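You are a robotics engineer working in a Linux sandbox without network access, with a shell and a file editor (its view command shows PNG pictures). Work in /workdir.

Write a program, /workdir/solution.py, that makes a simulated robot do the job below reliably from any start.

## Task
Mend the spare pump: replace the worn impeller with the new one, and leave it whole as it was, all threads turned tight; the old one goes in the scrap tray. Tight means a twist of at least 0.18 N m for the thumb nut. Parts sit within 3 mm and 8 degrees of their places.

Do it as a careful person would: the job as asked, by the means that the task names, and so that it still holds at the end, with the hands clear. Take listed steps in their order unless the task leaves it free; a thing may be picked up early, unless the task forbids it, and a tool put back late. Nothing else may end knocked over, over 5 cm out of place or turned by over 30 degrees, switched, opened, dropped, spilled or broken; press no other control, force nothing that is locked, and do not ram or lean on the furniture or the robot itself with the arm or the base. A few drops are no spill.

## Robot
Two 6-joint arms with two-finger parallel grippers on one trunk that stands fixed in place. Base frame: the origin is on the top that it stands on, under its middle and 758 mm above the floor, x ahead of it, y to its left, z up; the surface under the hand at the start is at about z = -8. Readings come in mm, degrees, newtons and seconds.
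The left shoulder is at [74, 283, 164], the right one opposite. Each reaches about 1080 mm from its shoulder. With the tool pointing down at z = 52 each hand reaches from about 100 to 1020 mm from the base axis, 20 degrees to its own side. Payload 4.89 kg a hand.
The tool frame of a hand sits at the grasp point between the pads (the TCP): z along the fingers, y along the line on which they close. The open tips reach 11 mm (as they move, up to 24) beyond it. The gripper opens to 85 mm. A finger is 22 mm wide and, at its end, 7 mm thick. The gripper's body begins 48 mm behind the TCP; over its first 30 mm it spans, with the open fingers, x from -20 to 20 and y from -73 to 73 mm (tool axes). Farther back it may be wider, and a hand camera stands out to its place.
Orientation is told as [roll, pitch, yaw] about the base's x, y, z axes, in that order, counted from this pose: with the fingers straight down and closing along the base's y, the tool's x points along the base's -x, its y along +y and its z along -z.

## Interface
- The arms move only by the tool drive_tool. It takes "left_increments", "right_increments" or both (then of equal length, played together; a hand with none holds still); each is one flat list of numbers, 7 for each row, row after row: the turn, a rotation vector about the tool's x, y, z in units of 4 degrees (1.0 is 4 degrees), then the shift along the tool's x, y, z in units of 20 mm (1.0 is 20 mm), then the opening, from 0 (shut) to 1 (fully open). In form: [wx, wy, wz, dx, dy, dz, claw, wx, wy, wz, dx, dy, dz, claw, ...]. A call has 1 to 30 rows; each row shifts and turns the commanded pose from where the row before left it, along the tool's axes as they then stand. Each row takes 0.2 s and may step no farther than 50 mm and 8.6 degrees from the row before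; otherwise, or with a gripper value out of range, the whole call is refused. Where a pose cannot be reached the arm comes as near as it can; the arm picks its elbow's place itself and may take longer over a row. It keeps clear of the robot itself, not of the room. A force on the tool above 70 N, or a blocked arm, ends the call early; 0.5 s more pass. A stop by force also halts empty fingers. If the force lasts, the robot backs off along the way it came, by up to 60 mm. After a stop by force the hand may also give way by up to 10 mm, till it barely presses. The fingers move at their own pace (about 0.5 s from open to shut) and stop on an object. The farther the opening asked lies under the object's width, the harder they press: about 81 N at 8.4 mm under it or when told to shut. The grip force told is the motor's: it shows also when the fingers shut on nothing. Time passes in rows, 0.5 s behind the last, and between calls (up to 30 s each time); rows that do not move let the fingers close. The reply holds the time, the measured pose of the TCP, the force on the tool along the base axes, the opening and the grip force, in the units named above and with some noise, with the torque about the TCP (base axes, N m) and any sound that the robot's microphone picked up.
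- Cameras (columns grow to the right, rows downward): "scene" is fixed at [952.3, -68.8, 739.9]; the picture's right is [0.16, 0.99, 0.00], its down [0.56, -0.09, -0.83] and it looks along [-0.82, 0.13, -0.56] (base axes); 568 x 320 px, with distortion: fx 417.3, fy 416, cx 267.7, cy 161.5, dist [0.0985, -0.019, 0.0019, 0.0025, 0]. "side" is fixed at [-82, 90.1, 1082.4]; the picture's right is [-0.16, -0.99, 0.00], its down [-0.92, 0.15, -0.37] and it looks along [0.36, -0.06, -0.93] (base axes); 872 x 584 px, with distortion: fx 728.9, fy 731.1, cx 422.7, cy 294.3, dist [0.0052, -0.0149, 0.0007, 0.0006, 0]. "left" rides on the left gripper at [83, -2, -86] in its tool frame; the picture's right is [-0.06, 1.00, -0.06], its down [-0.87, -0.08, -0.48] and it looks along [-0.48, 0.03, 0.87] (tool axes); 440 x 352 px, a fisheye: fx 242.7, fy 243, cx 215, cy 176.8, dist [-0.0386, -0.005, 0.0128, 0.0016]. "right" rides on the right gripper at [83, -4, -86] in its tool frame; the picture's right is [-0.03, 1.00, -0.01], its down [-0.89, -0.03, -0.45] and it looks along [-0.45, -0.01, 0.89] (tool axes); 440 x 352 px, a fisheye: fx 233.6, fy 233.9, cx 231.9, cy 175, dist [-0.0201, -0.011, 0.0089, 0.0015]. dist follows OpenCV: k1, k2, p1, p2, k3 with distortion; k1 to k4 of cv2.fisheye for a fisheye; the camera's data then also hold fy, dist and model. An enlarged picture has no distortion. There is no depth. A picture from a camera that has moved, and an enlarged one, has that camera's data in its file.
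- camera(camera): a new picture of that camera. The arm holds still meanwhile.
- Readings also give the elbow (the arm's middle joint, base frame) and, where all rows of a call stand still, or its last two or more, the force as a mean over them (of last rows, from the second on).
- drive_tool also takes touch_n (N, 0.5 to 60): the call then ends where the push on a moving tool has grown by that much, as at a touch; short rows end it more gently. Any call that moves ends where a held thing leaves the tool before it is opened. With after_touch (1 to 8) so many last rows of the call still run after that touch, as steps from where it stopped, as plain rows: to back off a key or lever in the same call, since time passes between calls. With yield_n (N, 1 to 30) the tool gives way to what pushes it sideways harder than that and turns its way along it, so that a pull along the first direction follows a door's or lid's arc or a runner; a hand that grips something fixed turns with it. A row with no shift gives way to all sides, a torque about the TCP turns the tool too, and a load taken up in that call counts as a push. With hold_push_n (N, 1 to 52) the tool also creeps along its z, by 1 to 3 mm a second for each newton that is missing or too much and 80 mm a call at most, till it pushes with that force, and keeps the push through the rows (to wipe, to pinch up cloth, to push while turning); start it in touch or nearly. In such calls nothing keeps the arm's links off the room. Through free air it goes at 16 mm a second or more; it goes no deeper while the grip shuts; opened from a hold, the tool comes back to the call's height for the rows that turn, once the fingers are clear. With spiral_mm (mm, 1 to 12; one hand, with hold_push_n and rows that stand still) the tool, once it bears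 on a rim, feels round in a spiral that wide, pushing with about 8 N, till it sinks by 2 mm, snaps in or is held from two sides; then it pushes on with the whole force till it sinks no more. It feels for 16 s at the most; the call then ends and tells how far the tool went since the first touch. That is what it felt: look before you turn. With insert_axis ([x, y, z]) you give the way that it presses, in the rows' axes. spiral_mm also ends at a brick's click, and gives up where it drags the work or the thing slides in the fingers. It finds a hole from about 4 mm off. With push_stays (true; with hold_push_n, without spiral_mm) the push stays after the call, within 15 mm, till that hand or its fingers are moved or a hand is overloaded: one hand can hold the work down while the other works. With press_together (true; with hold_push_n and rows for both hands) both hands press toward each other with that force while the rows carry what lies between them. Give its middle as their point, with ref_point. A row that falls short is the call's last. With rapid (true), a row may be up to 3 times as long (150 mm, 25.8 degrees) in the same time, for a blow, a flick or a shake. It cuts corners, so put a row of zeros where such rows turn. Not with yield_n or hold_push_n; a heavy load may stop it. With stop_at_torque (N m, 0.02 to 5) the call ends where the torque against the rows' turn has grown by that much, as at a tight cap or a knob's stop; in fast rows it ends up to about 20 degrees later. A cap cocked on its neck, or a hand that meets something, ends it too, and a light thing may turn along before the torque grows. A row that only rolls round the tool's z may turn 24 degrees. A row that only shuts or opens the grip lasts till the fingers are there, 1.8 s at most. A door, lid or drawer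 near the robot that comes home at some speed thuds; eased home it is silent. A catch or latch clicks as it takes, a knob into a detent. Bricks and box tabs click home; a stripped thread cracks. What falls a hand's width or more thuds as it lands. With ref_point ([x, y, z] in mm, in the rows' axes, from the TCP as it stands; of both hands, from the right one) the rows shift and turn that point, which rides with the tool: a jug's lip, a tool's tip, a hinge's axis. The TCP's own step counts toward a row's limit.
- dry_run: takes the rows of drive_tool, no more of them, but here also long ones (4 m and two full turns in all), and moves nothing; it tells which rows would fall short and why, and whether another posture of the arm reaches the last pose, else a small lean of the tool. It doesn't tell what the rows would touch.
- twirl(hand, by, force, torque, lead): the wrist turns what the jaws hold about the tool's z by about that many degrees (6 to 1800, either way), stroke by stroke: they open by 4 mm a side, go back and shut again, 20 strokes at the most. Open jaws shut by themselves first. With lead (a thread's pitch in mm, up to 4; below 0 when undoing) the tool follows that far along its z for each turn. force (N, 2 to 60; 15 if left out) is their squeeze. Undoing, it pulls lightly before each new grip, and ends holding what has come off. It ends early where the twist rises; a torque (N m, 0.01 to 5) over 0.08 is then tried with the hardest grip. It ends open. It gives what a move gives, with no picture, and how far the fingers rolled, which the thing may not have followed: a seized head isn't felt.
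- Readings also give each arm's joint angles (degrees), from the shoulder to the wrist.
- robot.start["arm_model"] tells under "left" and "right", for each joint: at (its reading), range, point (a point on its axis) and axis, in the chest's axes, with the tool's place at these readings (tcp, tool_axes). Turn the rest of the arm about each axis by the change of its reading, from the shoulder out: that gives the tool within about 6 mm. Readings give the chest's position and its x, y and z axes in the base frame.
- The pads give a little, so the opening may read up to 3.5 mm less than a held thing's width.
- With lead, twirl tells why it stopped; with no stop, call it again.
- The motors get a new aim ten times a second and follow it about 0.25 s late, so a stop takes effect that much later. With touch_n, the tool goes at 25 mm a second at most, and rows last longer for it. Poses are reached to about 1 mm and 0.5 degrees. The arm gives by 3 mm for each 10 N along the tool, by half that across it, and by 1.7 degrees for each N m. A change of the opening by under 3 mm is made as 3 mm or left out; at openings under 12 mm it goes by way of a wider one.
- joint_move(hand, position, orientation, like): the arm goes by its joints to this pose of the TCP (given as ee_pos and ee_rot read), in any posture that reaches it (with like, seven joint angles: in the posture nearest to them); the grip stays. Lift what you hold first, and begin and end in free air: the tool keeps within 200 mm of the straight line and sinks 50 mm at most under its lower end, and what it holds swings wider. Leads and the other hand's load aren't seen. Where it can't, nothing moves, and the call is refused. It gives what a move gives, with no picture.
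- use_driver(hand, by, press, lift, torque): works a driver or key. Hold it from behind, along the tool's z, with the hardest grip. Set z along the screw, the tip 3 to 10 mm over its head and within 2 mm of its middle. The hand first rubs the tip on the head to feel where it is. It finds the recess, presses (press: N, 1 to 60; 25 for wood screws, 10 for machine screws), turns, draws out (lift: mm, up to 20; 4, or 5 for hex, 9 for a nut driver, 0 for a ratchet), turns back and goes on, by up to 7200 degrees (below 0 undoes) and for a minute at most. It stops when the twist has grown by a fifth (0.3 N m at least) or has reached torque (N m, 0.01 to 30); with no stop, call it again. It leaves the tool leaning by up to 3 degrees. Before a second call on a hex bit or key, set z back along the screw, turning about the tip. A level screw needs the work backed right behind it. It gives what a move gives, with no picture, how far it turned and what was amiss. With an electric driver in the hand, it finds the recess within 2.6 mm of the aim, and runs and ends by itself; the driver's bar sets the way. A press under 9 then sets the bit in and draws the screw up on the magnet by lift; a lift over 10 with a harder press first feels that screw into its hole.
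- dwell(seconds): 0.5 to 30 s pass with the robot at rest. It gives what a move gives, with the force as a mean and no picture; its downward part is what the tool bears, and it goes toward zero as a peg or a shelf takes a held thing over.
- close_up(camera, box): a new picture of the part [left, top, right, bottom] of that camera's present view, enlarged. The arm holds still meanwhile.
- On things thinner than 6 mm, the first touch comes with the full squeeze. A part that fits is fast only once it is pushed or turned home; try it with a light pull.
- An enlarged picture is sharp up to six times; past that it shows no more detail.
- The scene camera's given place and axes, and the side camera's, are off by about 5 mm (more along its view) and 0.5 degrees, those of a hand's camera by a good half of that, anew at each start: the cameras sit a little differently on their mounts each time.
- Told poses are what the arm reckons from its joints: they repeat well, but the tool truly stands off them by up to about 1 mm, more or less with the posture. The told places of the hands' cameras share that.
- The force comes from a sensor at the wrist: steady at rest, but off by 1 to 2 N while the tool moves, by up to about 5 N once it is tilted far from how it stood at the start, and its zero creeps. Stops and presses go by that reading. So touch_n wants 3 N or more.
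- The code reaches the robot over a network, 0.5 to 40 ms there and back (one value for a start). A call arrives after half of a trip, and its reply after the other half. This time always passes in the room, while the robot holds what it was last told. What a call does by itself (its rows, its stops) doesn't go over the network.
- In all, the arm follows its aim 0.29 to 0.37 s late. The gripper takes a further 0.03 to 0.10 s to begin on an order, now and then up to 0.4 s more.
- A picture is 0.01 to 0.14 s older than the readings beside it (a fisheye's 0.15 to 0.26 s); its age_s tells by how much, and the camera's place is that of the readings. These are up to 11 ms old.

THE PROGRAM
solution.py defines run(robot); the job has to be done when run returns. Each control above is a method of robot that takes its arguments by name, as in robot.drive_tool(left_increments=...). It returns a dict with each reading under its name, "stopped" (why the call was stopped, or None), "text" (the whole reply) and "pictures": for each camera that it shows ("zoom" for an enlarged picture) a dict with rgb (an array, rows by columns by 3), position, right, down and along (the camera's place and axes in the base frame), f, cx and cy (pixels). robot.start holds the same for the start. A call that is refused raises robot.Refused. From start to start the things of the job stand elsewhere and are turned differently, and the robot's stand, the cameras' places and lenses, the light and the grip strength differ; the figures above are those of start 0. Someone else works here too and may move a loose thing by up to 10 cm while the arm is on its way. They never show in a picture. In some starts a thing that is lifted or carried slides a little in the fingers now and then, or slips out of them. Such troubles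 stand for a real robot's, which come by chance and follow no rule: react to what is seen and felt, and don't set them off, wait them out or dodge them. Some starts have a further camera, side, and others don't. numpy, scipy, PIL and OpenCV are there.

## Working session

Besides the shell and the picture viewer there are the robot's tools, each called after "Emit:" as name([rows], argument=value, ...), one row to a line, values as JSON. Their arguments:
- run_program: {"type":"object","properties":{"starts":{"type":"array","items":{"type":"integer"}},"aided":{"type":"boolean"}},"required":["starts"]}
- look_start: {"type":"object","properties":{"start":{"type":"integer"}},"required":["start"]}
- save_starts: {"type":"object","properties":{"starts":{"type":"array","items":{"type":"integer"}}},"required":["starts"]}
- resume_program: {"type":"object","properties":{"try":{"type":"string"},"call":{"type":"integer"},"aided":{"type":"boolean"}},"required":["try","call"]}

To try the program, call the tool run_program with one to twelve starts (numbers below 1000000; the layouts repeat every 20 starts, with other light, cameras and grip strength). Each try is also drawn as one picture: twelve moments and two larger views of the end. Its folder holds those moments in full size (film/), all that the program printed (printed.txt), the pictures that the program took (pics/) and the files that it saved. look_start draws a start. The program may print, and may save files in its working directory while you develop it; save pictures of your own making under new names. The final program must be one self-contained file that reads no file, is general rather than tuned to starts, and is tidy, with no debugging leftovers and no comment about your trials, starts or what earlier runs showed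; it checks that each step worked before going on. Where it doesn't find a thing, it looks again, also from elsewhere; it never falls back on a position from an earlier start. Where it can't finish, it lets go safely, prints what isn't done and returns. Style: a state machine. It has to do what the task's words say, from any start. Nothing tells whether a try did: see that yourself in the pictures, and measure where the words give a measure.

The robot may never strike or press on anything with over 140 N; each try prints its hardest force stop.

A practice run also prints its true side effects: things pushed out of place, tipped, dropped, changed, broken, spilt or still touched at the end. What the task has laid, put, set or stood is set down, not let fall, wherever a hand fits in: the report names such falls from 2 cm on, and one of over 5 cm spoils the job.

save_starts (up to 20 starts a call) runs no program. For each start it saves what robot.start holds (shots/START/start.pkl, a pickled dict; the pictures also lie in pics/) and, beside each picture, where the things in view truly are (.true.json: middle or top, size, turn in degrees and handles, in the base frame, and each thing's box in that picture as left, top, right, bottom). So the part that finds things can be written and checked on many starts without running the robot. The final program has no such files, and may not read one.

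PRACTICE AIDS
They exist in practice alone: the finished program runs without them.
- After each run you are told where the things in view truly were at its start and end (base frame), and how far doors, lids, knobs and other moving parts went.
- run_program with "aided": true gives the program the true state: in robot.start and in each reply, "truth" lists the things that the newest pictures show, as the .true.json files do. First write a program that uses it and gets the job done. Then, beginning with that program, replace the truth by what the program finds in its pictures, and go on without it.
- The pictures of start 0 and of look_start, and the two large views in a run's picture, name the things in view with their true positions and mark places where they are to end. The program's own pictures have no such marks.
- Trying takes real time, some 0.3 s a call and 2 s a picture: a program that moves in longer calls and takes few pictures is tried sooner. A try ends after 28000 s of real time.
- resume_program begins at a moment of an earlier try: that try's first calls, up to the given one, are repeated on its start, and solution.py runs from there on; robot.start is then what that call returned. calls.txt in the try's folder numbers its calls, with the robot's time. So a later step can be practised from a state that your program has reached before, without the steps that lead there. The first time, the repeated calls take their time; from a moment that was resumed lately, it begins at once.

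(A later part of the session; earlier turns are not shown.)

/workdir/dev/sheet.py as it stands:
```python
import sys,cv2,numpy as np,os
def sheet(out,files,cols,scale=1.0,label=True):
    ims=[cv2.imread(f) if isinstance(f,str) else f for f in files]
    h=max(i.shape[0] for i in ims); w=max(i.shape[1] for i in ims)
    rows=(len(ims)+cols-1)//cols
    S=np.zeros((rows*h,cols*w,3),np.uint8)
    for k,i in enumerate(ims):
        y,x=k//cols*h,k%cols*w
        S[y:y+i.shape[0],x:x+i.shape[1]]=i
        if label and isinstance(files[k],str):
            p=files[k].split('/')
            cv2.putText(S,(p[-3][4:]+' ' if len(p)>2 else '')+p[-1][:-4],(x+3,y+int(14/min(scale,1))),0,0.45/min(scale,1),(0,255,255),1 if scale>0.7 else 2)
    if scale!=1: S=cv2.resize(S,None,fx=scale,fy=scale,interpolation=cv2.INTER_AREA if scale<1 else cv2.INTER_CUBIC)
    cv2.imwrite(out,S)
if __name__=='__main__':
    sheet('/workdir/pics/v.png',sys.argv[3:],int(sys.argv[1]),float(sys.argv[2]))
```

```bash
cd /workdir && sed -n 1,380p src/f_job.py
```

```text
# ---------------------------------------------------------------- the job

TRAVEL_Z = 215.0         # above the board: whatever is held clears the pump
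LOOSE_TOP = 54.0         # above the board: no loose part is taller
LOOKOUTS = ((290, 0, 410), (330, 150, 400), (330, -150, 400), (400, 0, 430))
GOOD_FIT = 0.6           # share of a body's edges that has to be found in place
FINGER_ROOM = 13.0       # how much wider than a part the fingers open
HARD, LIGHT = 9.0, 4.5   # how far under a part's width the fingers are driven
TIGHT = 0.26             # N m
WORN_TINT = 0.25         # how much less yellow than the new impeller the worn one is
MOST_SETBACKS = 6        # for each part


def impeller_tint(view, body, screens):
    """How yellow, as against rust red, the impeller's disc looks."""
    own = lattice(18, 1.5)
    points = body.to_world(own[np.linalg.norm(own, axis=1) > 11] + 10 * UP)
    pixels = view.project(points)
    pixels = pixels[view.shows(pixels) & ~view.hidden(points, screens)]
    if len(pixels) < 20:
        raise Trouble("too little of the impeller shows")
    red, green, blue = view.colours(pixels)
    return float(np.median(2 * green - red - blue))


class Job:
    def __init__(self, robot):
        self.arm, self.other_arm = Arm(robot, "left"), Arm(robot, "right")
        self.board, self.board_z = None, 0.0
        self.foot = self.tray = self.overview = None
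        self.brassy = []               # places where the new impeller may lie
        self.parts = pump_parts()      # what belongs on the foot
        self.nuts = self.parts[-2:]
        self.fitted = len(self.parts)  # how many of the parts are on it
        self.keep = 0                  # how many of them may stay there
        self.spare = Part(STAGE_IMPELLER, None)
        self.loose = [self.spare]      # what lies on the board or is in the hand
        self.worn = None
        self.part = self.spare         # what is being worked on
        self.held = None               # its body in the frame of the hand

    # ------------------------------------------------------------ what is where

    @property
    def stack(self):
        return self.parts[:self.fitted]

    @property
    def pump(self):
        return assembled(self.foot, self.stack)

    def in_hand(self):
        return [self.held.out_of(self.arm.tcp, self.arm.axes)] if self.held else []

    def gripping(self):
        return -4.0 < self.arm.width - self.width_of(self.part) < 3.0 and self.arm.read("grasp_force") > 8

    def seated(self, part):
        return Body(part.kind.shape, self.foot.to_world(part.seat) + part.slack * UP, self.foot.axes, self.foot.scale)

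    def standing(self, kind, point, yaw):
        return Body(kind.shape, at_height(point, self.board_z), spun(yaw), self.foot.scale)

    def surroundings(self, part):
        return [*self.pump.whole, self.tray, *(other.body for other in self.loose if other is not part and other.body)]

    def clearance(self, part, pose):
        """The least gap between the hand, open round the part at that pose, and all else."""
        balls = hand_balls(self.width_of(part) + FINGER_ROOM)
        centres = pose[0] + balls[:, :3] @ tool_axes(*pose[1:]).T
        gaps = [(body.shape.distance(body.to_own(centres)) - balls[:, 3]).min() for body in self.surroundings(part)]
        return min(*gaps, self.board.depth(centres[-1, :2]) + 45)

    def width_of(self, part):
        return part.kind.width * self.foot.scale[0]

    def grip_point(self, part, body):
        return body.on_axis(part.kind.tips) + tip_reach(self.width_of(part)) * UP

    def yaw_near_middle(self, point, yaw, period=360.0):
        middle = self.arm.middle_yaw(point)
        return middle + wrap(yaw - middle, period)

    def pump_yaw(self):
        """The hand's yaw for work on the shaft: the fingers close across the line of the tie rods."""
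        return self.yaw_near_middle(self.foot.origin, self.foot.yaw, 180)

    def grip_yaw(self, part, body):
        point = self.grip_point(part, body)
        turns = (body.yaw, body.yaw + 180) if part.kind is PUMP_HEAD else range(0, 360, 15)
        yaws = [yaw for yaw in (self.yaw_near_middle(point, turn) for turn in turns)
                if abs(yaw - self.arm.middle_yaw(point)) < self.arm.wrist_range - 8]
        return max(yaws, key=lambda yaw: min(self.clearance(part, (point, yaw)), 22) - 0.01 * abs(yaw - self.pump_yaw()))

    def carrying_pose(self, origin, yaw, part_yaw=None, period=0):
        """The pose of the hand, near that yaw, that has the held part upright at the origin."""
        axes = tool_axes(yaw)
        axis = axes @ self.held.axes[:, 2]
        axes = turned(unit(np.cross(axis, UP)) * math.degrees(math.acos(np.clip(axis[2], -1, 1)))) @ axes
        if period:
            axes = spun(wrap(part_yaw - bearing(axes @ self.held.axes[:, 0]), period)) @ axes
        return (origin - axes @ self.held.origin, *tool_angles(axes, yaw))

    def offer_pose(self, height, yaw):
        """The pose that has the held part in line with its seat, its underside at that height of the pump."""
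        origin = self.foot.to_world([*self.part.seat[:2], height])
        return self.carrying_pose(origin, yaw, self.foot.yaw, self.part.kind.symmetry)

    def above_seat(self):
        return self.in_hand()[0].origin[2] - self.foot.to_world(self.part.seat)[2]

    def free_spot(self, part, avoid=()):
        """A place on the board near the pump with room for the part and the hand; and the hand's yaw there."""
        spots = at_height(self.foot.origin, self.board_z) + lattice(420, 10)
        room = np.min([body.shape.distance(body.to_own(spots + 5 * UP)) for body in self.surroundings(part)]
                      + [np.linalg.norm((spots - point)[:, :2], axis=1) - 30 for point in avoid], 0) - part.kind.radius
        edge = self.board.depth(spots[:, :2]) - part.kind.radius
        reach = [np.linalg.norm((spots - arm.base)[:, :2], axis=1) for arm in (self.arm, self.other_arm)]
        cost = (np.linalg.norm(spots - self.foot.origin, axis=1)
                + 10 * np.maximum(42 - room, 0) + 10 * np.maximum(22 - edge, 0))
        usable = np.flatnonzero((room > 12) & (edge > 0) & (reach[0] > 270) & (reach[1] > 200))
        for spot in spots[usable[np.argsort(cost[usable])]][:300]:
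            point = self.grip_point(part, self.standing(part.kind, spot, 0.0))
            for turn in sorted(range(-135, 136, 15), key=abs):
                yaw = self.arm.middle_yaw(spot) + turn
                if self.clearance(part, (point, yaw)) > 18:
                    return spot, yaw
        raise Trouble(f"the board has no room for the {part.kind.name}")

    # ------------------------------------------------------------ moving

    def travel(self, point, *angles, opening=None):
        """Go up, across and down to a pose."""
        arm, z = self.arm, max(self.board_z + TRAVEL_Z, point[2])
        poses = [(at_height(arm.tcp, z), *arm.angles)] if arm.tcp[2] < z - 5 else []
        if max(z, arm.tcp[2]) > point[2] + 5:
            poses.append((at_height(point, max(z, arm.tcp[2])), *angles))
        arm.move(*poses, (np.asarray(point, float), *angles), opening=opening, rest=2)

    def touch_height(self, point, yaw, highest, lowest):
        """The height of the surface under the point, felt with the shut fingertips."""
        reach = tip_reach(0)
        self.travel(at_height(point, highest + reach), yaw, opening=0)
        if self.arm.feel_to((at_height(point, lowest + reach), yaw), touch=4, step=2.5) < 1.5:
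            raise Trouble("the fingertips found nothing to touch")
        z = self.arm.tcp[2] - reach
        self.arm.shift(20 * UP, step=20)
        return z

    def grip(self, pose):
        """From above it, take the part."""
        arm, part = self.arm, self.part
        if arm.feel_to(pose, touch=8) > 2:
            raise Trouble(f"the fingers met something on their way to the {part.kind.name}")
        arm.set_opening(self.width_of(part) - HARD, rest=2)
        LOG("  grip", arm.tcp - pose[0], arm.force, arm.width - self.width_of(part), arm.read("grasp_force"))
        if not self.gripping():
            raise Trouble(f"the fingers did not close on the {part.kind.name}")

    def let_go(self):
        arm = self.arm
        self.held = None
        if arm.drive(arm.still(2, self.width_of(self.part) + FINGER_ROOM) + arm.shifting(45 * UP)):
            raise Trouble(f"the fingers did not come clear of the {self.part.kind.name}")

    def put_down(self, spot, yaw):
        """Stand the held part on the spot; False, with the part still held, if something is in the way."""
        arm, part = self.arm, self.part
        self.travel(*self.carrying_pose(spot + LOOSE_TOP * UP, yaw))
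        self.look_in_hand()
        if arm.feel_to(self.carrying_pose(spot + 10 * UP, yaw), touch=6) < 3:
            arm.feel_to(self.carrying_pose(spot - 14 * UP, yaw), touch=4, step=2.5)
        self.require_hold()
        part.body = self.in_hand()[0]
        LOG("  put", spot, part.body.origin - spot)
        if part.body.origin[2] - spot[2] > 7:
            return False
        self.let_go()
        return True

    def require_hold(self):
        if not self.gripping():
            raise Trouble(f"the {self.part.kind.name} slipped out of the fingers")

    def take_off(self, body):
        """Note that the topmost part, at that place, now goes with the hand."""
        self.held = body.into(self.arm.tcp, self.arm.axes)
        self.fitted -= 1
        self.loose.append(self.part)

    def leave_on(self):
        """Note that the held part now belongs to the pump."""
        self.held = None
        self.fitted += 1
        self.loose.remove(self.part)

    def take_nut(self, turn):
        """Grip a nut on its rod, with the wrist that far from its middle; returns the force and twist felt before."""
        arm, nut = self.arm, self.part
        point = self.grip_point(nut, self.seated(nut))
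        yaw = arm.middle_yaw(point) + turn
        self.travel(point + 24 * UP, yaw, opening=self.width_of(nut) + FINGER_ROOM)
        idle = arm.force[2], arm.twist
        self.grip((point, yaw))
        return idle

    def next_grip(self, turn):
        """Rows that open the fingers, wind the wrist to that far from its middle and take the nut lightly."""
        arm, width = self.arm, self.width_of(self.part)
        return (arm.still(1, width + 9) + arm.rolling(arm.middle_yaw(arm.tcp) + turn - arm.yaw)
                + arm.still(1) + arm.still(1, width - LIGHT))

    def wring(self, angle):
        """Turn the gripped nut slowly by a few degrees; returns how far the pump turned along."""
        arm = self.arm
        arm.drive(arm.rolling(angle, 2.5), stop_at_torque=1.2)
        rod = self.seated(self.part).origin
        view = arm.look_at(rod, 85)

        def swung(numbers):
            return self.pump.out_of(rod - spun(numbers[0]) @ rod + [*numbers[1:], 0.0], spun(numbers[0]))

        turns = np.linspace(0, angle, 9)
        turn = max(turns, key=lambda turn: scan([view], [swung([turn, 0, 0])], lattice(1, 1), 0.6)[0][0])
        numbers, share = fit([view], lambda n: swung(n + [turn, 0, 0]).whole, [1.5, 0.5, 0.5], (1.0, 0.6))
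        foot = swung(numbers + [turn, 0, 0]); SHOW(view, foot.whole)
        LOG("  wring", angle, arm.reply["stopped"], "twist", arm.twist, "pump", turn + numbers[0], share, numbers[1:], arm.force)
        self.foot = swung([turn + numbers[0], 0, 0])
        return abs(turn + numbers[0])

    def feel_slack(self, nut):
        """Touch the nut's top to learn how far it still is from its seat."""
        top = self.seated(nut).top
        nut.slack += self.touch_height(top, self.pump_yaw(), top[2] + 8, top[2] - 10) - top[2]
        LOG("  slack", nut.slack)

    # ------------------------------------------------------------ looking

    def lookouts(self):
        for point in LOOKOUTS:
            self.travel(np.array(point, float), 0.0)
            yield self.arm.look()

    def look_down_on(self, point, radius, above):
        """A picture with the camera straight over the point."""
        yaw = self.arm.middle_yaw(point)
        self.travel(point + 83 * heading(yaw) + above * UP, yaw, opening=None if self.held else FULL_OPENING)
        return self.arm.look_at(point, radius)

    def spot_pump(self, view, sizes):
        """The foot's rough place, from a blue thing in the view and a closer look at it; or None."""
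        for point in Chart(view, self.board_z + 50).blue_things(self.board)[:3]:
            above = self.look_down_on(at_height(point, self.board_z + 120), 105, 115)
            guesses = [assembled(Body(FOOT, at_height(point, self.board_z), spun(yaw), size), self.stack)
                       for yaw in range(0, 180, 6) for size in sizes]
            score, foot = scan([above], guesses, lattice(42, 3), 2.5, self.in_hand())[0]
            if score > 0.14:
                return foot, above
        return None, None

    def ring_of_views(self):
        centre, views = self.foot.on_axis(NUT_SEAT), []
        for turn in (-120, 0, 120):
            self.travel(centre + 82 * UP, self.arm.middle_yaw(centre) + turn, opening=FULL_OPENING)
            views.append(self.arm.look_at(centre, 74))
        return views

    def calibrate(self, above, ring, tall):
        """Fit the pump's place and size, the nuts' heights and the camera's mount to the views."""
        rough = [assembled(Body(FOOT, at_height(self.foot.origin, self.board_z), spun(self.foot.yaw + turn), sized(wide, tall)),
                           self.stack) for turn in (-3, 0, 3) for wide in np.arange(0.88, 1.13, 0.04)]
        seen = [scan([view.mount(np.zeros(6))], rough, lattice(16, 1.5), 1.5)[0][1] for view in ring]
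        origin, yaw, wide = (np.mean(values, 0) for values in zip(*((b.origin, wrap(b.yaw - self.foot.yaw), b.scale[0]) for b in seen)))
        lens = np.mean([(origin - body.origin) @ view.axes for view, body in zip(ring, seen)], 0)

        def build(numbers):
            self.arm.mount_error = np.r_[lens, 0, 0, 0] + numbers[:6]
            for view in (above, *ring):
                view.mount(self.arm.mount_error)
            self.nuts[0].slack, self.nuts[1].slack = 1 + numbers[6:8]
            foot = Body(FOOT, origin + [*numbers[8:10], 0], turned(numbers[10:13]) @ spun(self.foot.yaw + yaw),
                        sized(wide + numbers[13], tall + numbers[14]))
            return assembled(foot, self.stack).whole

        spread = [2.5, 2.5, 5, 0.4, 0.4, 0.4, 1.5, 1.5, 2, 2, 0.2, 0.2, 2, 0.04, 0.002]
        numbers, share = fit([above, *ring], build, spread, (4, 2.5, 1.6, 1.0, 0.6))
        self.foot = build(numbers)[0]
        LOG("calib", share, self.foot.origin, self.foot.yaw, self.foot.tilt, self.foot.scale[1:], self.arm.mount_error, 1 + numbers[6:8])
        if share < 0.7:
            raise Trouble("the views of the pump do not agree")

    def view_pump(self, yaw):
        """A picture of the pump from over it, or from beside it where a held part is in the way."""
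        self.travel(self.foot.on_axis(NUT_SEAT) + 90 * UP + (83 * heading(yaw) if self.held else 0), yaw)
        top = self.seated(self.stack[-1]).top[2] if self.stack else self.foot.on_axis(STAGE_SEATS[0])[2]
        return self.arm.look_at(at_height(self.foot.origin, top - 10), 78)

    def fit_pump(self, views):
        """The foot as the views show it near its last place, or None. The topmost part may sit askew."""
        for count in sorted({self.fitted, max(self.fitted - 1, 0)}, reverse=True):
            screens = [*self.in_hand(), *map(self.seated, self.stack[count:])]
            guesses = [assembled(self.foot, self.parts[:count]).moved(turn=turn * UP) for turn in (-6, -3, 0, 3, 6)]
            guess = scan(views, guesses, lattice(8, 1.0), 1.0, screens)[0][1]
            share, foot = settle(views, guess, [2, 2, 0.3, 0.01, 0.01, 3], screens)
            LOG("  pump", count, share, foot.origin - self.foot.origin, wrap(foot.yaw - self.foot.yaw)); SHOW(views[-1], foot.whole, screens)
            if share > GOOD_FIT:
                return foot
        return None

    def check_pump(self, turn=0.0):
        """Look whether the pump stands where it stood, and find it again if not; returns the last picture."""
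        view = self.view_pump(self.pump_yaw() + turn)
        foot = self.fit_pump([view])
        if foot and apart(foot.origin, self.foot.origin) < 0.8 and abs(wrap(foot.yaw - self.foot.yaw)) < 0.6:
            return view
        foot = foot or next(filter(None, (self.spot_pump(view, [self.foot.scale])[0] for view in self.lookouts())), None)
        if foot is None:
            raise Trouble("the pump is not to be found")
        self.foot = replace(self.foot, origin=at_height(foot.origin, self.board_z),
                            axes=self.foot.axes @ spun(wrap(foot.yaw - self.foot.yaw, 180)))
        middle = self.arm.middle_yaw(self.foot.origin)
        views = [self.view_pump(middle + turn) for turn in (-90, 90)]
        foot = self.fit_pump(views)
        if foot is None:
            raise Trouble("the pump does not look as it should")
        self.foot = replace(foot, origin=at_height(foot.origin, self.board_z))
        return views[-1]

    def find_on_pump(self, part, view):
        """The part's body if the view shows it on its seat, or askew anywhere above that; else None."""
        seated = self.seated(part)
        screens = assembled(self.foot, [other for other in self.stack if other is not part]).whole
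        share, body = settle([view], seated, [0.5, 0.5, 0.2, 0.1, 0.1, 3 if part.kind.symmetry else 0.01], screens)
        LOG("  on pump", share, body.origin - seated.origin, wrap(body.yaw - seated.yaw))
        if share > GOOD_FIT:
            return body
        heights = np.arange(-part.slack, part.kind.entry - part.seat[2] + 2, 1.5)
        shifts = np.vstack([lattice(3, 1.5) + z * UP for z in heights])
        guesses = [seated.moved(turn=tilt) for tilt in lattice(5, 5)]
        share, body = max((settle([view], guess, [2, 2, 2, 4, 4, 3 if part.kind.symmetry else 0.01], screens)
                           for _, guess in scan([view], guesses, shifts, 1.0, screens)[:3]), key=lambda result: result[0])
        LOG("  askew", share, body.origin - seated.origin, body.tilt); SHOW(view, [body], screens)
        return body if share > GOOD_FIT else None

    def look_in_hand(self):
        """See how the part sits in the fingers now."""
        self.require_hold()
        arm, kind, body, screens = self.arm, self.part.kind, self.in_hand()[0], self.pump.whole
        view = arm.look_at(body.middle, min(kind.radius, 55) + 16)
        spin = 2 if kind.symmetry else 0.01
        share, seen = settle([view], body, [1, 1, 0.3, 0.3, 0.3, spin], screens)
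        guesses = [body.moved(turn=tilt * arm.axes[:, 1]) for tilt in range(-24, 25, 6)]
        slid_share, slid = max((settle([view], guess, [1.5, 1.5, 1.5, 3, 3, 2 * spin], screens) for _, guess in
                                scan([view], guesses, lattice(12, 1.0)[:, [0, 2, 1]] @ arm.axes.T, 0.6, screens)[:2]),
                               key=lambda result: result[0])
        LOG("  in hand", share, (seen.origin - body.origin) @ arm.axes, seen.tilt, wrap(seen.yaw - body.yaw), "slid", slid_share, (slid.origin - body.origin) @ arm.axes, slid.tilt, "w", arm.width - self.width_of(self.part))
        if slid_share > share + 0.1:
            seen = slid; LOG("  SLID")
        SHOW(view, [seen], screens)
        self.held = seen.into(arm.tcp, arm.axes)

    def recognise(self, part, view, point, reach):
        """The part's body if the view shows it standing within reach of the point, else None."""
        kind, screens = part.kind, self.surroundings(part)
        guesses = [self.standing(kind, point, turn) for turn in kind.turns(5)]
        fits = [settle([view], body, [2, 2, 0.4, 0.01, 0.01, 4 if kind.symmetry else 0.01], screens)
                for _, body in scan([view], guesses, lattice(reach, 1.0), 0.8, screens)[:2]]
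        share, body = max(fits, key=lambda result: result[0])
        LOG("  recognise", share, body.origin, body.origin - at_height(point, self.board_z), body.yaw); SHOW(view, [body], screens)
        return body if share > GOOD_FIT else None

    def look_closely(self, part):
        """Hover over the place where the part was last seen; returns the picture if it is there, else None."""
        kind, body = part.kind, part.body
        self.travel(self.grip_point(part, body) + (kind.shape.height - kind.tips + 38) * UP, self.grip_yaw(part, body),
                    opening=self.width_of(part) + FINGER_ROOM + 12)
        view = self.arm.look_at(body.middle, kind.radius + 24)
        seen = self.recognise(part, view, body.origin, 22)
        part.body = seen or body
        return seen and view
```

```bash
cd /workdir && sed -n 380,760p src/f_job.py
```

```text
        return seen and view

    def search(self, part):
        """Look for the part from above, first round its last place, then all along the board."""
        last, corners = part.body.origin, self.board.corners
        ends = max(((corners[k] + corners[k + 1], corners[k - 1] + corners[k - 2]) for k in (0, 1)), key=lambda pair: apart(*pair))
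        stations = [(ends[0] * share + ends[1] * (1 - share)) / 2 for share in (0.2, 0.5, 0.75)]
        for station in [last, *sorted(stations, key=lambda station: apart(station, last))]:
            view = self.look_down_on(at_height(station, self.board_z), 210, TRAVEL_Z + 30)
            points = Chart(view, self.board_z + 10).odd_things(self.board, self.surroundings(part))
            LOG("  search", station, np.round(points)[:, :2].tolist() if points else None); SHOW(view, self.surroundings(part))
            for point in sorted(points, key=lambda point: apart(point, last) - 3 * min(self.board.depth(point[:2]), 0))[:4]:
                body = self.recognise(part, self.arm.look_at(point, part.kind.radius + 30), point, 24)
                if body:
                    part.body = body
                    return
        raise Trouble(f"the {part.kind.name} is not to be found")

    def go_to(self, part):
        """Hover over a loose part, wherever it is by now; returns the picture of it."""
        for _ in range(3):
            view = self.look_closely(part)
            if view:
                return view
            self.search(part)
        raise Trouble(f"the {part.kind.name} cannot be made out")

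    def find_tray(self):
        for view in itertools.chain([self.look_down_on(self.tray.origin, 170, TRAVEL_Z + 20)], self.lookouts()):
            for point in Chart(view, self.board_z + 22).red_things(self.board)[:1]:
                LOG("  tray", point, apart(point, self.tray.origin))
                self.tray = replace(self.tray, origin=at_height(point, self.board_z))
                return
        raise Trouble("the scrap tray is not to be found")

    # ------------------------------------------------------------ the states; each returns the next one

    def clear_way(self):
        """Swing the other arm round to its far side."""
        arm = self.other_arm
        start, radius = bearing(arm.tcp - arm.base), apart(arm.tcp, arm.base)
        twist = arm.yaw - arm.middle_yaw(arm.tcp)
        poses = []
        for share in np.linspace(0, 1, 24):
            point = arm.base + (radius + (540 - radius) * share) * heading(start + (-120 - start) * share)
            poses.append((at_height(point, 430), arm.middle_yaw(point) + twist * (1 - share)))
        if arm.drive(arm.rows(*arm.legs(poses), step=90, turn=20), rapid=True):
            raise Trouble("the right arm met something on its way aside")
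        return self.survey

    def survey(self):
        """Find the board, the scrap tray and the pump from high up."""
        for view in self.lookouts():
            self.board = Chart(view, self.board_z).board() or self.board
            if self.board is None:
                continue
            chart = Chart(view, self.board_z + 15)
            self.brassy = chart.yellow_things(self.board)
            for point in chart.red_things(self.board)[:1]:
                self.tray = Body(TRAY, at_height(point, self.board_z), np.eye(3), np.ones(3))
                self.foot, self.overview = self.spot_pump(view, [sized(0.95, 0.97), sized(1.03, 1.06)])
                if self.foot:
                    return self.measure
        raise Trouble("the board, the pump or the scrap tray is not to be seen")

    def measure(self):
        """Feel the heights of the pump and the board, and look at the pump from all round."""
        centre = self.foot.origin
        top = self.touch_height(centre, self.pump_yaw(), 175, 110)
        spot, yaw = self.free_spot(self.nuts[0], self.brassy)
        self.board_z = self.touch_height(spot, yaw, LOOSE_TOP, -20)
        self.calibrate(self.overview, self.ring_of_views(), (top - self.board_z) / PUMP_TOP)
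        self.overview = None
        return self.inspect_spare

    def inspect_spare(self):
        """Find the new impeller and learn its colour."""
        hint = max(self.brassy, key=lambda point: apart(point, self.foot.origin), default=self.foot.origin)
        self.spare.body = self.standing(STAGE_IMPELLER, hint, 0.0)
        self.search(self.spare)
        view = self.go_to(self.spare)
        self.spare.tint = impeller_tint(view, self.spare.body, [self.spare.body])
        return self.choose

    def choose(self):
        """Decide from what is where what has to be done next."""
        if self.spare.tint is None:
            return self.survey
        if self.worn in self.loose:
            self.part = self.worn
            return self.fetch
        if self.fitted > self.keep:
            self.part = self.stack[-1]
            return self.unscrew if self.part in self.nuts else self.lift_off
        self.keep = len(self.parts)
        for nut in self.nuts:
            if nut in self.stack and nut.slack > 1.0 and not nut.tight:
                self.part = nut
                return self.run_down
        if self.fitted < len(self.parts):
            self.part = self.parts[self.fitted]
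            return self.fetch
        slack = [nut for nut in self.nuts if not nut.tight]
        if slack:
            self.part = max(slack, key=lambda nut: nut.slack)
            return self.tighten
        return self.verify

    def unscrew(self):
        """Crack the nut loose, then turn it stroke by stroke till a light pull meets no thread."""
        arm, nut, swing = self.arm, self.part, self.arm.wrist_range - 2
        self.check_pump()
        idle, _ = self.take_nut(-swing)
        if self.wring(10) > 5:
            raise Trouble("the pump turns along with a thumb nut")
        for either in self.nuts:
            either.tight = False
        while nut.slack < 20:
            turn = arm.middle_yaw(arm.tcp) + swing - arm.yaw
            if arm.drive(arm.rolling(turn, lead=PITCH) + arm.shifting(2.5 * UP) + arm.still(2)):
                raise Trouble("the hand was stopped while it turned a thumb nut")
            nut.slack += PITCH * turn / 360
            if idle - arm.force[2] < 2.8:
                arm.set_opening(self.width_of(nut) - HARD)
                stopped = arm.shift(16 * UP, step=4, touch_n=6)
                LOG("  off", nut.slack, stopped)
                if stopped and self.gripping():
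                    break
                self.take_off(self.seated(nut).moved(18.5 * UP))
                return self.set_aside
            arm.drive(arm.shifting(-2.5 * UP) + self.next_grip(-swing))
        raise Trouble("a thumb nut does not come off")

    def judge(self, impeller, tint):
        """Settle which impeller is the worn one, as soon as the colours tell."""
        impeller.tint = tint
        LOG("  tint", tint, self.spare.tint)
        if tint < self.spare.tint - WORN_TINT or impeller is self.parts[0]:
            self.worn = min((part for part in self.parts if part.tint is not None), key=lambda part: part.tint)
            self.keep = min(self.fitted, self.parts.index(self.worn))

    def lift_off(self):
        """Draw the topmost part off the rods or the shaft."""
        arm, part = self.arm, self.part
        view = self.check_pump(0 if part.kind is PUMP_HEAD else 25)
        body, seen = self.seated(part), self.find_on_pump(part, view)
        if seen and np.linalg.norm(seen.origin - body.origin) > 1.5:
            body = seen
        if part.kind is STAGE_IMPELLER and self.worn is None:
            self.judge(part, impeller_tint(view, body, self.pump.whole))
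            if self.fitted <= self.keep:
                return self.choose
        point, yaw = self.grip_point(part, body), self.pump_yaw()
        clear = max(self.foot.top[2], body.top[2]) + 32
        self.travel(at_height(point, clear), yaw, opening=self.width_of(part) + FINGER_ROOM)
        self.grip((point, yaw))
        self.take_off(body)
        for _ in range(5):
            rise = (part.kind.entry - part.seat[2]) * self.foot.scale[2] + 8 - self.above_seat()
            if rise < 3 or not arm.shift(rise * self.foot.axes[:, 2], touch_n=15):
                return self.discard if part is self.worn else self.set_aside
            self.require_hold()
            LOG("  STUCK", self.above_seat(), arm.force, arm.read("torque"))
            arm.drive(arm.still(8), yield_n=2)
        raise Trouble(f"the {part.kind.name} is stuck")

    def set_aside(self):
        """Stand the held part on a free place of the board."""
        part, taken = self.part, []
        for _ in range(3):
            spot, yaw = self.free_spot(part, taken)
            if self.put_down(spot, yaw):
                part.body = self.standing(part.kind, part.body.origin, part.body.yaw)
                return self.choose
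            taken.append(spot)
        raise Trouble(f"wherever the {part.kind.name} was to stand, something was in the way")

    def discard(self):
        """Stand the worn impeller in the scrap tray, and look whether it is in."""
        self.find_tray()
        spot = self.tray.origin + 4 * UP
        if not self.put_down(spot, self.yaw_near_middle(spot, -90)):
            raise Trouble("the worn impeller did not reach the floor of the tray")
        self.find_tray()
        if apart(spot, self.tray.origin) > 25:
            raise Trouble("the worn impeller is not in the tray")
        self.loose.remove(self.worn)
        self.spare.seat = self.worn.seat
        self.parts[self.parts.index(self.worn)] = self.spare
        return self.choose

    def fetch(self):
        """Pick the part up from the board."""
        arm, part = self.arm, self.part
        self.go_to(part)
        point, yaw = self.grip_point(part, part.body), self.grip_yaw(part, part.body)
        arm.move((at_height(point, arm.tcp[2]), yaw), opening=self.width_of(part) + FINGER_ROOM)
        self.grip((point, yaw))
        self.held = part.body.into(arm.tcp, arm.axes)
        if part is self.worn:
            return self.discard
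        return self.start_thread if part in self.nuts else self.fit_on

    def offer(self, yaw):
        """Bring the held part to just over the shaft or the rods."""
        entry = self.part.kind.entry
        self.travel(*self.offer_pose(entry + 22, yaw))
        self.look_in_hand()
        self.arm.move(self.offer_pose(entry + 7, yaw), rest=2)

    def fit_on(self):
        """Lower the held part over the shaft or the rods and press it onto its seat."""
        arm, part = self.arm, self.part
        self.check_pump()
        self.offer(self.pump_yaw())
        down = -self.foot.axes[:, 2]
        for attempt in range(4):
            if attempt or not arm.shift(17 * down, step=2.5, touch_n=5):
                arm.shift((self.above_seat() + 6) * down, step=3.5, touch_n=22 if part.kind is STAGE_IMPELLER else 10)
            self.require_hold()
            LOG("  lowered", arm.reply["stopped"], self.above_seat(), arm.force, arm.read("torque"))
            if self.above_seat() < 4:
                arm.drive(arm.still(6), hold_push_n=20)
                LOG("  pressed", self.above_seat(), arm.force, arm.read("torque"))
                arm.drive(arm.still(5), hold_push_n=1)
                if self.above_seat() < 1.8:
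                    self.leave_on()
                    self.let_go()
                    return self.choose
            if part.kind.symmetry and attempt != 1:
                sway = 12 if part.kind is STAGE_IMPELLER else 2
                for turn in (sway, -2 * sway, sway):
                    if arm.drive(arm.rolling(turn, sway / 8), hold_push_n=8, stop_at_torque=0.2):
                        break
            else:
                arm.drive(arm.still(4), hold_push_n=10, spiral_mm=3)
            LOG("  WIGGLED", arm.reply["stopped"], self.above_seat())
        raise Trouble(f"the {part.kind.name} does not go onto its seat")

    def start_thread(self):
        """Set the held nut on its rod and turn it till a light pull meets the thread."""
        arm, nut, swing = self.arm, self.part, self.arm.wrist_range - 2
        self.check_pump()
        self.offer(arm.middle_yaw(self.seated(nut).origin) + swing)
        idle = arm.force[2]
        arm.shift(-20 * UP, step=1.5, touch_n=4)
        LOG("  nut touch", self.above_seat())
        for _ in range(2):
            slack = self.above_seat() - PITCH
            arm.drive(arm.rolling(-2 * swing, 14), hold_push_n=4, stop_at_torque=0.2)
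            LOG("  first", arm.reply["stopped"], self.above_seat())
            arm.shift(4 * UP, rest=2)
            LOG("  pull", idle - arm.force[2], self.above_seat())
            self.require_hold()
            if idle - arm.force[2] > 2.8:
                arm.shift(-2.5 * UP)
                nut.slack = slack
                self.leave_on()
                self.let_go()
                return self.run_down
            arm.drive(arm.rolling(arm.middle_yaw(arm.tcp) + swing - arm.yaw) + arm.shifting(-2.5 * UP))
            arm.drive(arm.still(4), hold_push_n=5, spiral_mm=2)
            LOG("  SPIRAL", arm.reply["stopped"], self.above_seat())
        raise Trouble("a thumb nut does not take the thread")

    def run_down(self):
        """Spin the nut down to just short of the head, which one tight nut alone would cock."""
        arm, nut, swing = self.arm, self.part, self.arm.wrist_range - 2
        self.feel_slack(nut)
        while nut.slack > 0.7:
            before = nut.slack
            turn = 360 * 0.9 * (nut.slack - 0.25) / PITCH
            strokes = math.ceil(turn / (2 * swing))
            self.take_nut(turn / strokes / 2)
            for stroke in range(strokes):
                if stroke:
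                    arm.drive(self.next_grip(turn / strokes / 2))
                yaw = arm.yaw
                stopped = arm.drive(arm.rolling(-turn / strokes, lead=PITCH), stop_at_torque=0.18)
                nut.slack += PITCH * (arm.yaw - yaw) / 360
                if stopped:
                    LOG("  STOPPED", stopped, nut.slack)
                    break
            self.let_go()
            LOG("  reckoned", nut.slack)
            self.feel_slack(nut)
            if nut.slack > max(0.7, before - 0.2):
                return self.jammed
        return self.choose

    def jammed(self):
        """The nut goes no farther. Well short of its seat it has to come off again, and so may the head."""
        nut = self.part
        if nut.slack < 2.0:
            return self.tighten
        self.keep = self.parts.index(nut) if nut.setbacks % 2 == 0 else len(self.parts) - 3
        raise Trouble("a thumb nut stops short of its seat")

    def tighten(self):
        """Give the nut a quarter turn; where it bears on the head, go on till it holds the twist."""
        arm, nut = self.arm, self.part
        self.check_pump()
        _, idle = self.take_nut(90)
        yaw = arm.yaw
        if arm.drive(arm.rolling(-90, 6, lead=PITCH), stop_at_torque=0.15):
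            LOG("  bears", arm.yaw - yaw, idle)
            dragged = held = 0
            while yaw - arm.yaw < 150 and dragged < 3 and held < 2:
                dragged += self.wring(-7)
                held += arm.twist - idle > TIGHT
            nut.tight = held > 0
        nut.slack += PITCH * (arm.yaw - yaw) / 360
        LOG("  turned", arm.yaw - yaw, nut.tight)
        self.let_go()
        if not nut.tight and nut.slack < -1.5:
            raise Trouble("a thumb nut does not get tight")
        return self.choose

    def verify(self):
        """Look at the whole pump and feel whether both nuts are down."""
        self.check_pump()
        for nut in self.nuts:
            self.feel_slack(nut)
        return self.retreat

    def recover(self):
        """After a trouble, get the hand into free air and see to what it holds or has lost."""
        arm, part = self.arm, self.part
        holding = self.held is not None and self.gripping()
        lost = self.held is not None and not holding
        if lost:
            part.body, self.held = self.standing(part.kind, self.in_hand()[0].origin, 0.0), None
        if not holding:
            arm.set_opening(arm.width + 10)
        arm.shift(max(self.board_z + TRAVEL_Z - arm.tcp[2], 0.0) * UP, touch_n=16)
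        if holding:
            return self.set_aside
        return self.find_lost if lost else self.choose

    def find_lost(self):
        """Look for a part that has left the fingers: it may have fallen back onto the pump."""
        part = self.part
        view = self.check_pump(25)
        if self.fitted < len(self.parts) and part is self.parts[self.fitted]:
            body = self.find_on_pump(part, view)
            if body:
                self.leave_on()
                self.keep = min(self.keep, self.fitted - 1)
                if part in self.nuts:
                    part.slack += body.origin[2] - self.seated(part).origin[2]
                return self.choose
        self.search(part)
        return self.choose

    def retreat(self):
        self.travel(np.array(LOOKOUTS[0], float), 0.0, opening=FULL_OPENING)
        return None

    def give_up(self):
        print("Not done")
        return self.retreat

    def step(self, state):
        try:
            return state()
        except Trouble as trouble:
            print(f"{state.__name__}: {trouble}"); LOG("TROUBLE", str(trouble))
            self.part.setbacks += 1
            if state == self.retreat:
                return None
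            return self.recover if self.part.setbacks <= MOST_SETBACKS else self.give_up
```

```bash
cd /workdir && cat dev/harness.py dev/mk.py dev/lg.sh dev/sv.py; ls dev runs | head -120; cat dev/p_stuck.py
```

```text
import sys, types, pickle, base64, time, traceback
import numpy as np, cv2
np.set_printoptions(precision=2, suppress=True, linewidth=200)
M = types.ModuleType('mend'); sys.modules['mend'] = M
exec(compile(SRC, 'mend', 'exec'), M.__dict__)
TRUTH = {}
class Counted:
    def __init__(s, robot, n): s.__dict__.update(robot=robot, n=n, t=0)
    def __getattr__(s, k):
        f = getattr(s.robot, k)
        if k in ('start', 'Refused'): return f
        def g(**kw):
            s.n += 1; r = f(**kw); s.t = r.get('time_s', s.t)
            if r.get('truth'): TRUTH[s.n] = [{k: v for k, v in t.items() if k in ('name', 'centre', 'yaw', 'tilt')} for t in r['truth']]
            extra = {k: v for k, v in r.items() if not k.startswith(('left_', 'right_', 'chest', 'head pan', 'left joints', 'right joints', 'stopped')) and k not in ('text', 'pictures', 'truth', 'time_s', 'stopped')}
            if r.get('stopped') and 'as was asked' not in r['stopped'] and 'amount asked' not in r['stopped']: M.LOG('      !!', r['stopped'])
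            if extra and k not in ('camera', 'close_up', 'dry_run'): M.LOG('      !', str(extra)[:300])
            return r
        return g
def run(robot):
    R = Counted(robot, CALL); out = open('log.txt', 'w'); views = []
    def LOG(*a): print(f'[{R.n} {R.t:.0f}]', *[f'{x:.2f}' if isinstance(x, float) else x.replace('stopped in ', '').replace(' (left hand)', '').replace('the force on the tool changed by as much as was asked', 'touch').replace('the torque grew by the amount asked', 'torque').split('; the commanded')[0] if isinstance(x, str) else x for x in a], file=out, flush=True)
    def SHOW(view, bodies, screens=()):
        views.append((R.n, state.__name__, {k: cv2.imencode('.png', v)[1].tobytes() if k == 'rgb' else v for k, v in view.__dict__.items() if k not in ('shade', '_grains')}, bodies, list(screens)))
    M.LOG, M.SHOW = LOG, SHOW
    exec(PATCH, M.__dict__)
    if STATE:
        job, name = pickle.loads(base64.b64decode(STATE))
        for a in (job.arm, job.other_arm):
            a.robot = R
            if 'left_ee_pos' in robot.start: a.reply = robot.start
        state = getattr(job, name)
    else:
        job = M.Job(R); state = job.clear_way
    states = {}
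    try:
        while state:
            for a in (job.arm, job.other_arm): a.robot = None
            keep = job.arm.first_view.shade; job.arm.first_view.shade = None
            states[R.n] = pickle.dumps((job, state.__name__))
            job.arm.first_view.shade = keep
            for a in (job.arm, job.other_arm): a.robot = R
            LOG('==', state.__name__, job.part.kind.name if job.part else '')
            state = job.step(state) if hasattr(job, 'step') else state()
        print('END ok', R.n)
    except Exception as e:
        LOG(traceback.format_exc()); print('END', R.n, repr(e))
    pickle.dump(states, open('states.pkl', 'wb')); pickle.dump(views, open('views.pkl', 'wb')); pickle.dump(TRUTH, open('truth.pkl', 'wb'))
"""mk.py [patch.py|-] [run call]"""
import sys,glob,pickle,base64
src=''.join(open(f).read() for f in sorted(glob.glob('/workdir/src/*.py')))
a=sys.argv[1:]; patch=open(a[0]).read() if a and a[0]!='-' else ''
st,call='',0
if len(a)>2: call=int(a[2]); st=base64.b64encode(pickle.load(open(f'/workdir/runs/{a[1]}/states.pkl','rb'))[call]).decode()
compile(src,'mend','exec'); open('/workdir/dev/mend.py','w').write(src)
open('/workdir/solution.py','w').write(f'SRC={src!r}\nPATCH={patch!r}\nSTATE={st!r}\nCALL={call}\n'+open('/workdir/dev/harness.py').read())
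#!/bin/bash
# lg.sh [dir]  newest log, compact
d=${1:-$(ls -d /workdir/runs/*/ | tail -1)}
sed 's/^\[[0-9 ]*\]  \+/ /; s/  */ /g; s/\[ /[/g' $d/log.txt | cut -c1-170
"""sv.py run cols size call[:k]...   shows saved views"""
import sys,pickle
sys.path.insert(0,'/workdir/dev')
import mend
from mend import *
from sheet import sheet
np.set_printoptions(precision=2,suppress=True,linewidth=200)
def draw(view,bodies,screens=(),size=400,marks=True):
    k=size/view.rgb.shape[1]
    im=cv2.resize(view.rgb[...,::-1].copy(),None,fx=k,fy=k,interpolation=cv2.INTER_CUBIC if k>1 else cv2.INTER_AREA)
    for b in bodies if marks else ():
        p,px,n=view.visible_edges(b,[*bodies,*screens])
        if not len(p): continue
        sp=max(2.5,.45*view.pixels_per_mm(b.middle)); o,c=view.nearest_edges(px,n,sp)
        for q,oo,cc in zip(px,o,c): cv2.circle(im,(int(((q[0]+.5)*k-.5)*16),int(((q[1]+.5)*k-.5)*16)),14,(0,255,0) if cc>.3 and abs(oo)<.7*sp else (0,0,255),-1,cv2.LINE_AA,4)
    return im
def load(run):
    out=[]
    for n,st,d,b,s in pickle.load(open(f'/workdir/runs/{run}/views.pkl','rb')):
        v=View.__new__(View); v.__dict__.update(d); v._grains={}
        if isinstance(v.rgb,bytes): v.rgb=cv2.imdecode(np.frombuffer(v.rgb,np.uint8),1)
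        v.shade=cv2.GaussianBlur(np.log(v.rgb.astype(np.float32)+25),(0,0),0.9)
        out.append((n,st,v,b,s))
    return out
def state(run,call): return pickle.loads(pickle.load(open(f'/workdir/runs/{run}/states.pkl','rb'))[call])[0]
if __name__=='__main__':
    ims=[]; cols,size=int(sys.argv[1]),int(sys.argv[2])
    for a in sys.argv[3:]:
        if 'start' in a: V=load(a); continue
        for n,st,v,b,s in V:
            if n==int(a.rstrip('n')):
                im=draw(v,b,s,size,not a.endswith('n')); cv2.putText(im,f'{n} {st}',(3,14),0,.45,(0,255,255)); ims.append(im)
    sheet('/workdir/pics/v.png',ims,cols)
dev:
base.py
e1.py
e2.py
e3.py
e4.py
e5.py
e6.py
geo.pkl
harness.py
keep.txt
lg.sh
mend.py
mk.py
p.sh
p_few.py
p_nut.py
p_pop.py
p_stuck.py
p_torque.py
pumps.pkl
s1.py
s2.py
s3.py
s4.py
s5.py
s6.py
s7.py
s8.py
sheet.py
src_v1
sv.py
v0.py
v1.py
v2.py
vis.py

runs:
002_start0
003_start0
004_start0
005_start0
006_start0
007_start0
008_start0
009_start0
010_start10
010_start15
011_start13
011_start15
011_start6
011_start7
012_start0
012_start1
012_start10
012_start11
012_start12
012_start14
012_start2
012_start3
012_start4
012_start5
012_start8
012_start9
013_start16
013_start17
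013_start18
013_start19
014_start17
014_start19
014_start9
015_start0
015_start17
015_start19
015_start3
015_start9
016_start17
016_start19
016_start5
017_start9
018_start0
018_start1
018_start2
018_start4
018_start6
019_start1
020_start1
021_start1
def lift_off(self):
    arm,part=self.arm,self.part; body=self.seated(part); w=self.width_of(part)
    def truth():
        T=arm.robot.camera(camera='left')['truth']
        return [(t['name'][-4:],t['centre'][2],t['yaw']) for t in T if ('foot' in t['name'] or t['name']=='impeller') and t['centre'][2]>40]
    point=self.grip_point(part,body)
    yaw=self.pump_yaw()+30
    self.travel(point+50*UP,yaw,opening=w+13)
    arm.feel_to((point,yaw),touch=8); arm.set_opening(0,rest=2)
    def rep(t): LOG(t,arm.reply['stopped'],(arm.tcp-point)[2],arm.yaw-yaw,arm.force,arm.twist,arm.read('grasp_force'),truth())
    def wig(amp,dz,n):
        return [[0,0,a*amp/4,0,0,-dz/20,0] for a in (1,-1,-1,1)*n]
    arm.shift(8*UP,step=1,touch_n=14); rep('plain')
    for amp,dz in ((4,.5),(4,1),(6,1)):
        arm.drive(wig(amp,dz,2),touch_n=14); rep(f'{amp} {dz}')
    arm.shift(-8*UP,step=1,touch_n=45); rep('plain down')
    arm.drive(wig(4,-1,5),touch_n=25); rep('down')
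    arm.shift(8*UP,step=1,touch_n=14); rep('plain')
    for k in range(4):
        arm.drive(wig(5,1,6),touch_n=14); rep('up')
        if (arm.tcp-point)[2]>40: break
    for k in range(3):
        st=arm.drive(wig(5,-1,6),touch_n=25); rep('down')
        if (arm.tcp-point)[2]<1: break
    self.let_go()
Job.lift_off=lift_off
```

```bash
cd /workdir && dev/lg.sh runs/018_start0 | awk '/== fit_on pump head/{f=1} f' | head -110; ls runs/018_start0
```

```text
[202 457] == fit_on pump head
 pump 4 0.74 [0.39 -0.49 0.02] -0.57
 in hand 0.89 [-0.16 -0.5 0.15] 0.16 0.21 slid 0.89 [-0.34 -0.58 0.4 ] 0.28 w 0.59
 lowered row 6: touch 0.18 [0.2 -0.7 -1.8] [0.1, 0.03, 0.03]
 pressed 0.08 [-2.68 2.77 15.01] [0.22, 0.2, 0.0]
[212 473] == choose pump head
[212 473] == fetch thumb nut
 recognise 0.82 [196.36 184.68 0.01] [0.24 -0.57 0.13] -0.00
 grip [0.24 0.62 0.49] [-1.26 0.13 2.69] -0.49 64.30
[217 482] == start_thread thumb nut
 pump 5 0.82 [0.59 -0.49 -0.08] 0.19
 in hand 0.85 [0.36 0.7 0.03] 0.28 0.00 slid 0.89 [-0.32 0.75 0.59] 0.98 w -0.49
 nut touch 8.63
 first None 7.73
 pull 8.41 7.73
[227 501] == run_down thumb nut
 slack 8.10
 grip [0.6 -0.15 0.34] [-0.83 -0.09 0.96] -0.19 64.40
 reckoned 1.03
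 slack 1.20
 grip [0.1 0.15 -0.06] [-0.88 0.06 0.52] -0.49 71.30
 reckoned 0.34
 slack 0.40
[258 590] == choose thumb nut
[258 590] == fetch thumb nut
 recognise 0.83 [275.81 -4.62 0.08] [-0.01 -0. 0.19] -0.00
 grip [-0.91 0.12 0.92] [-0.26 0.15 2.44] -0.19 71.50
[263 598] == start_thread thumb nut
 pump 6 0.72 [0.3 -0.68 0.04] -0.20
 in hand 0.85 [-0.28 1.07 -0.04] 0.21 0.00 slid 0.83 [0.46 1.08 -0.84] 0.62 w -0.19
 nut touch 8.84
 first None 7.64
 pull 7.69 7.64
[273 618] == run_down thumb nut
 slack 8.37
 grip [0.25 -0.32 0.14] [0.3 0.34 1.35] -0.19 79.70
 STOPPED row 13: torque 4.31
 reckoned 4.31
 slack 4.37
 grip [0.55 -0.02 0.74] [-0.33 -0.17 1.07] -0.49 63.90
 STOPPED row 3: torque 4.22
 reckoned 4.22
 slack 4.37
[298 680] == jammed thumb nut
[298 680] TROUBLE a thumb nut stops short of its seat
[298 680] == recover thumb nut
[300 682] == choose thumb nut
[300 682] == unscrew thumb nut
 pump 7 0.81 [-0.06 -0.53 -0.08] -0.01
 grip [0.55 -0.32 0.14] [0.23 0.5 1.02] 0.11 65.00
 wring 10 None twist 0.05 pump 0.44 0.75 [0.39 -0.2 ] [2.1 -0.7 0.4]
 off 10.18 None
[318 736] == set_aside thumb nut
 in hand 0.82 [-0.09 -0.24 0.02] 0.16 -0.00 slid 0.82 [-0.21 -0.29 0.13] 0.29 w -0.49
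 put [275.82 -5.03 -0.11] [-0.35 0.06 0.36]
[323 746] == choose thumb nut
[323 746] == fetch thumb nut
 recognise 0.85 [275.66 -5.01 0.02] [0.19 -0.04 0.13] -0.00
 grip [-0.26 -0.49 0.08] [-0.09 0.3 0.98] 0.11 80.30
[328 755] == start_thread thumb nut
 pump 6 0.76 [0.41 0.02 0.03] -0.14
 in hand 0.94 [-0.24 0.43 -0.12] 0.17 0.00 slid 0.93 [-0.43 0.39 -0.16] 0.81 w 0.11
 nut touch 9.06
 first None 7.76
 pull 7.84 7.86
[338 774] == run_down thumb nut
 slack 8.37
 grip [0.45 -0.02 0.74] [0.77 0.53 0.74] -0.49 64.10
 STOPPED row 3: torque 4.05
 reckoned 4.05
 slack 4.27
 grip [0.35 -0.22 0.04] [0.31 0.24 1.22] 0.11 64.80
 STOPPED row 3: torque 4.15
 reckoned 4.15
 slack 4.07
[365 839] == jammed thumb nut
[365 839] TROUBLE a thumb nut stops short of its seat
[365 839] == recover thumb nut
[367 842] == choose thumb nut
[367 842] == unscrew thumb nut
 pump 7 0.80 [-0.44 -0.2 -0.13] -0.18
 grip [-0.35 0.28 -0.56] [0.09 0.21 1.05] -0.19 71.50
 wring 10 None twist -0.02 pump -0.13 0.72 [0.54 0.03] [-0.5 -1.3 0.6]
 off 9.88 None
[385 895] == set_aside thumb nut
 in hand 0.84 [-0.13 -0.19 -0.07] 0.12 -0.00 slid 0.84 [-0.24 -0.27 0.05] 0.45 w -0.19
 put [275.76 -4.94 -0.11] [-0.36 -0.09 0.14]
[390 905] == choose thumb nut
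[390 905] == unscrew thumb nut
 pump 6 0.77 [-0.1 -0.05 0.07] 0.25
 grip [0.32 0.17 0.34] [0.44 1.26 0.53] -0.19 65.60
 wring 10 None twist 0.01 pump 1.84 0.67 [0.25 -0.05] [-0.2 0.5 0.6]
 off 9.72 None
[414 987] == set_aside thumb nut
 in hand 0.87 [-1.22 -0.09 -0.14] 0.21 0.00 slid 0.86 [-1.58 -0.07 0.1 ] 0.84 w 0.11
 put [324.91 156.29 -0.11] [-0.01 -0.71 0.02]
[419 998] == choose thumb nut
[419 998] == lift_off pump head
 pump 5 0.82 [-0.19 -0.94 0.05] -0.81
 pump 5 0.85 [0.3 0.14 -0.23] 0.03
 on pump 0.92 [0.02 -0.13 0. ] 0.05
 grip [0.09 -0.45 -0.49] [-0.34 0.81 1.05] 0.59 68.50
[429 1016] == set_aside pump head
 in hand 0.93 [0.04 -0.63 0.08] 0.12 -0.45 slid 0.93 [-0.2 -0.63 0.43] 0.44 w 0.59
 put [305.02 275.49 -0.11] [0.65 0.17 -0.17]
[434 1026] == choose pump head
[434 1026] == fetch pump head
 recognise 0.89 [305.55 275.23 -0.16] [-0.12 -0.43 -0.04] -2.87
 grip [-0.35 0.37 -0.63] [-0.29 0.32 0.71] 0.59 80.00
[439 1037] == fit_on pump head
calls.txt
film
film.png
log.txt
pics
printed.txt
solution.py
states.pkl
truth.pkl
views.pkl
```

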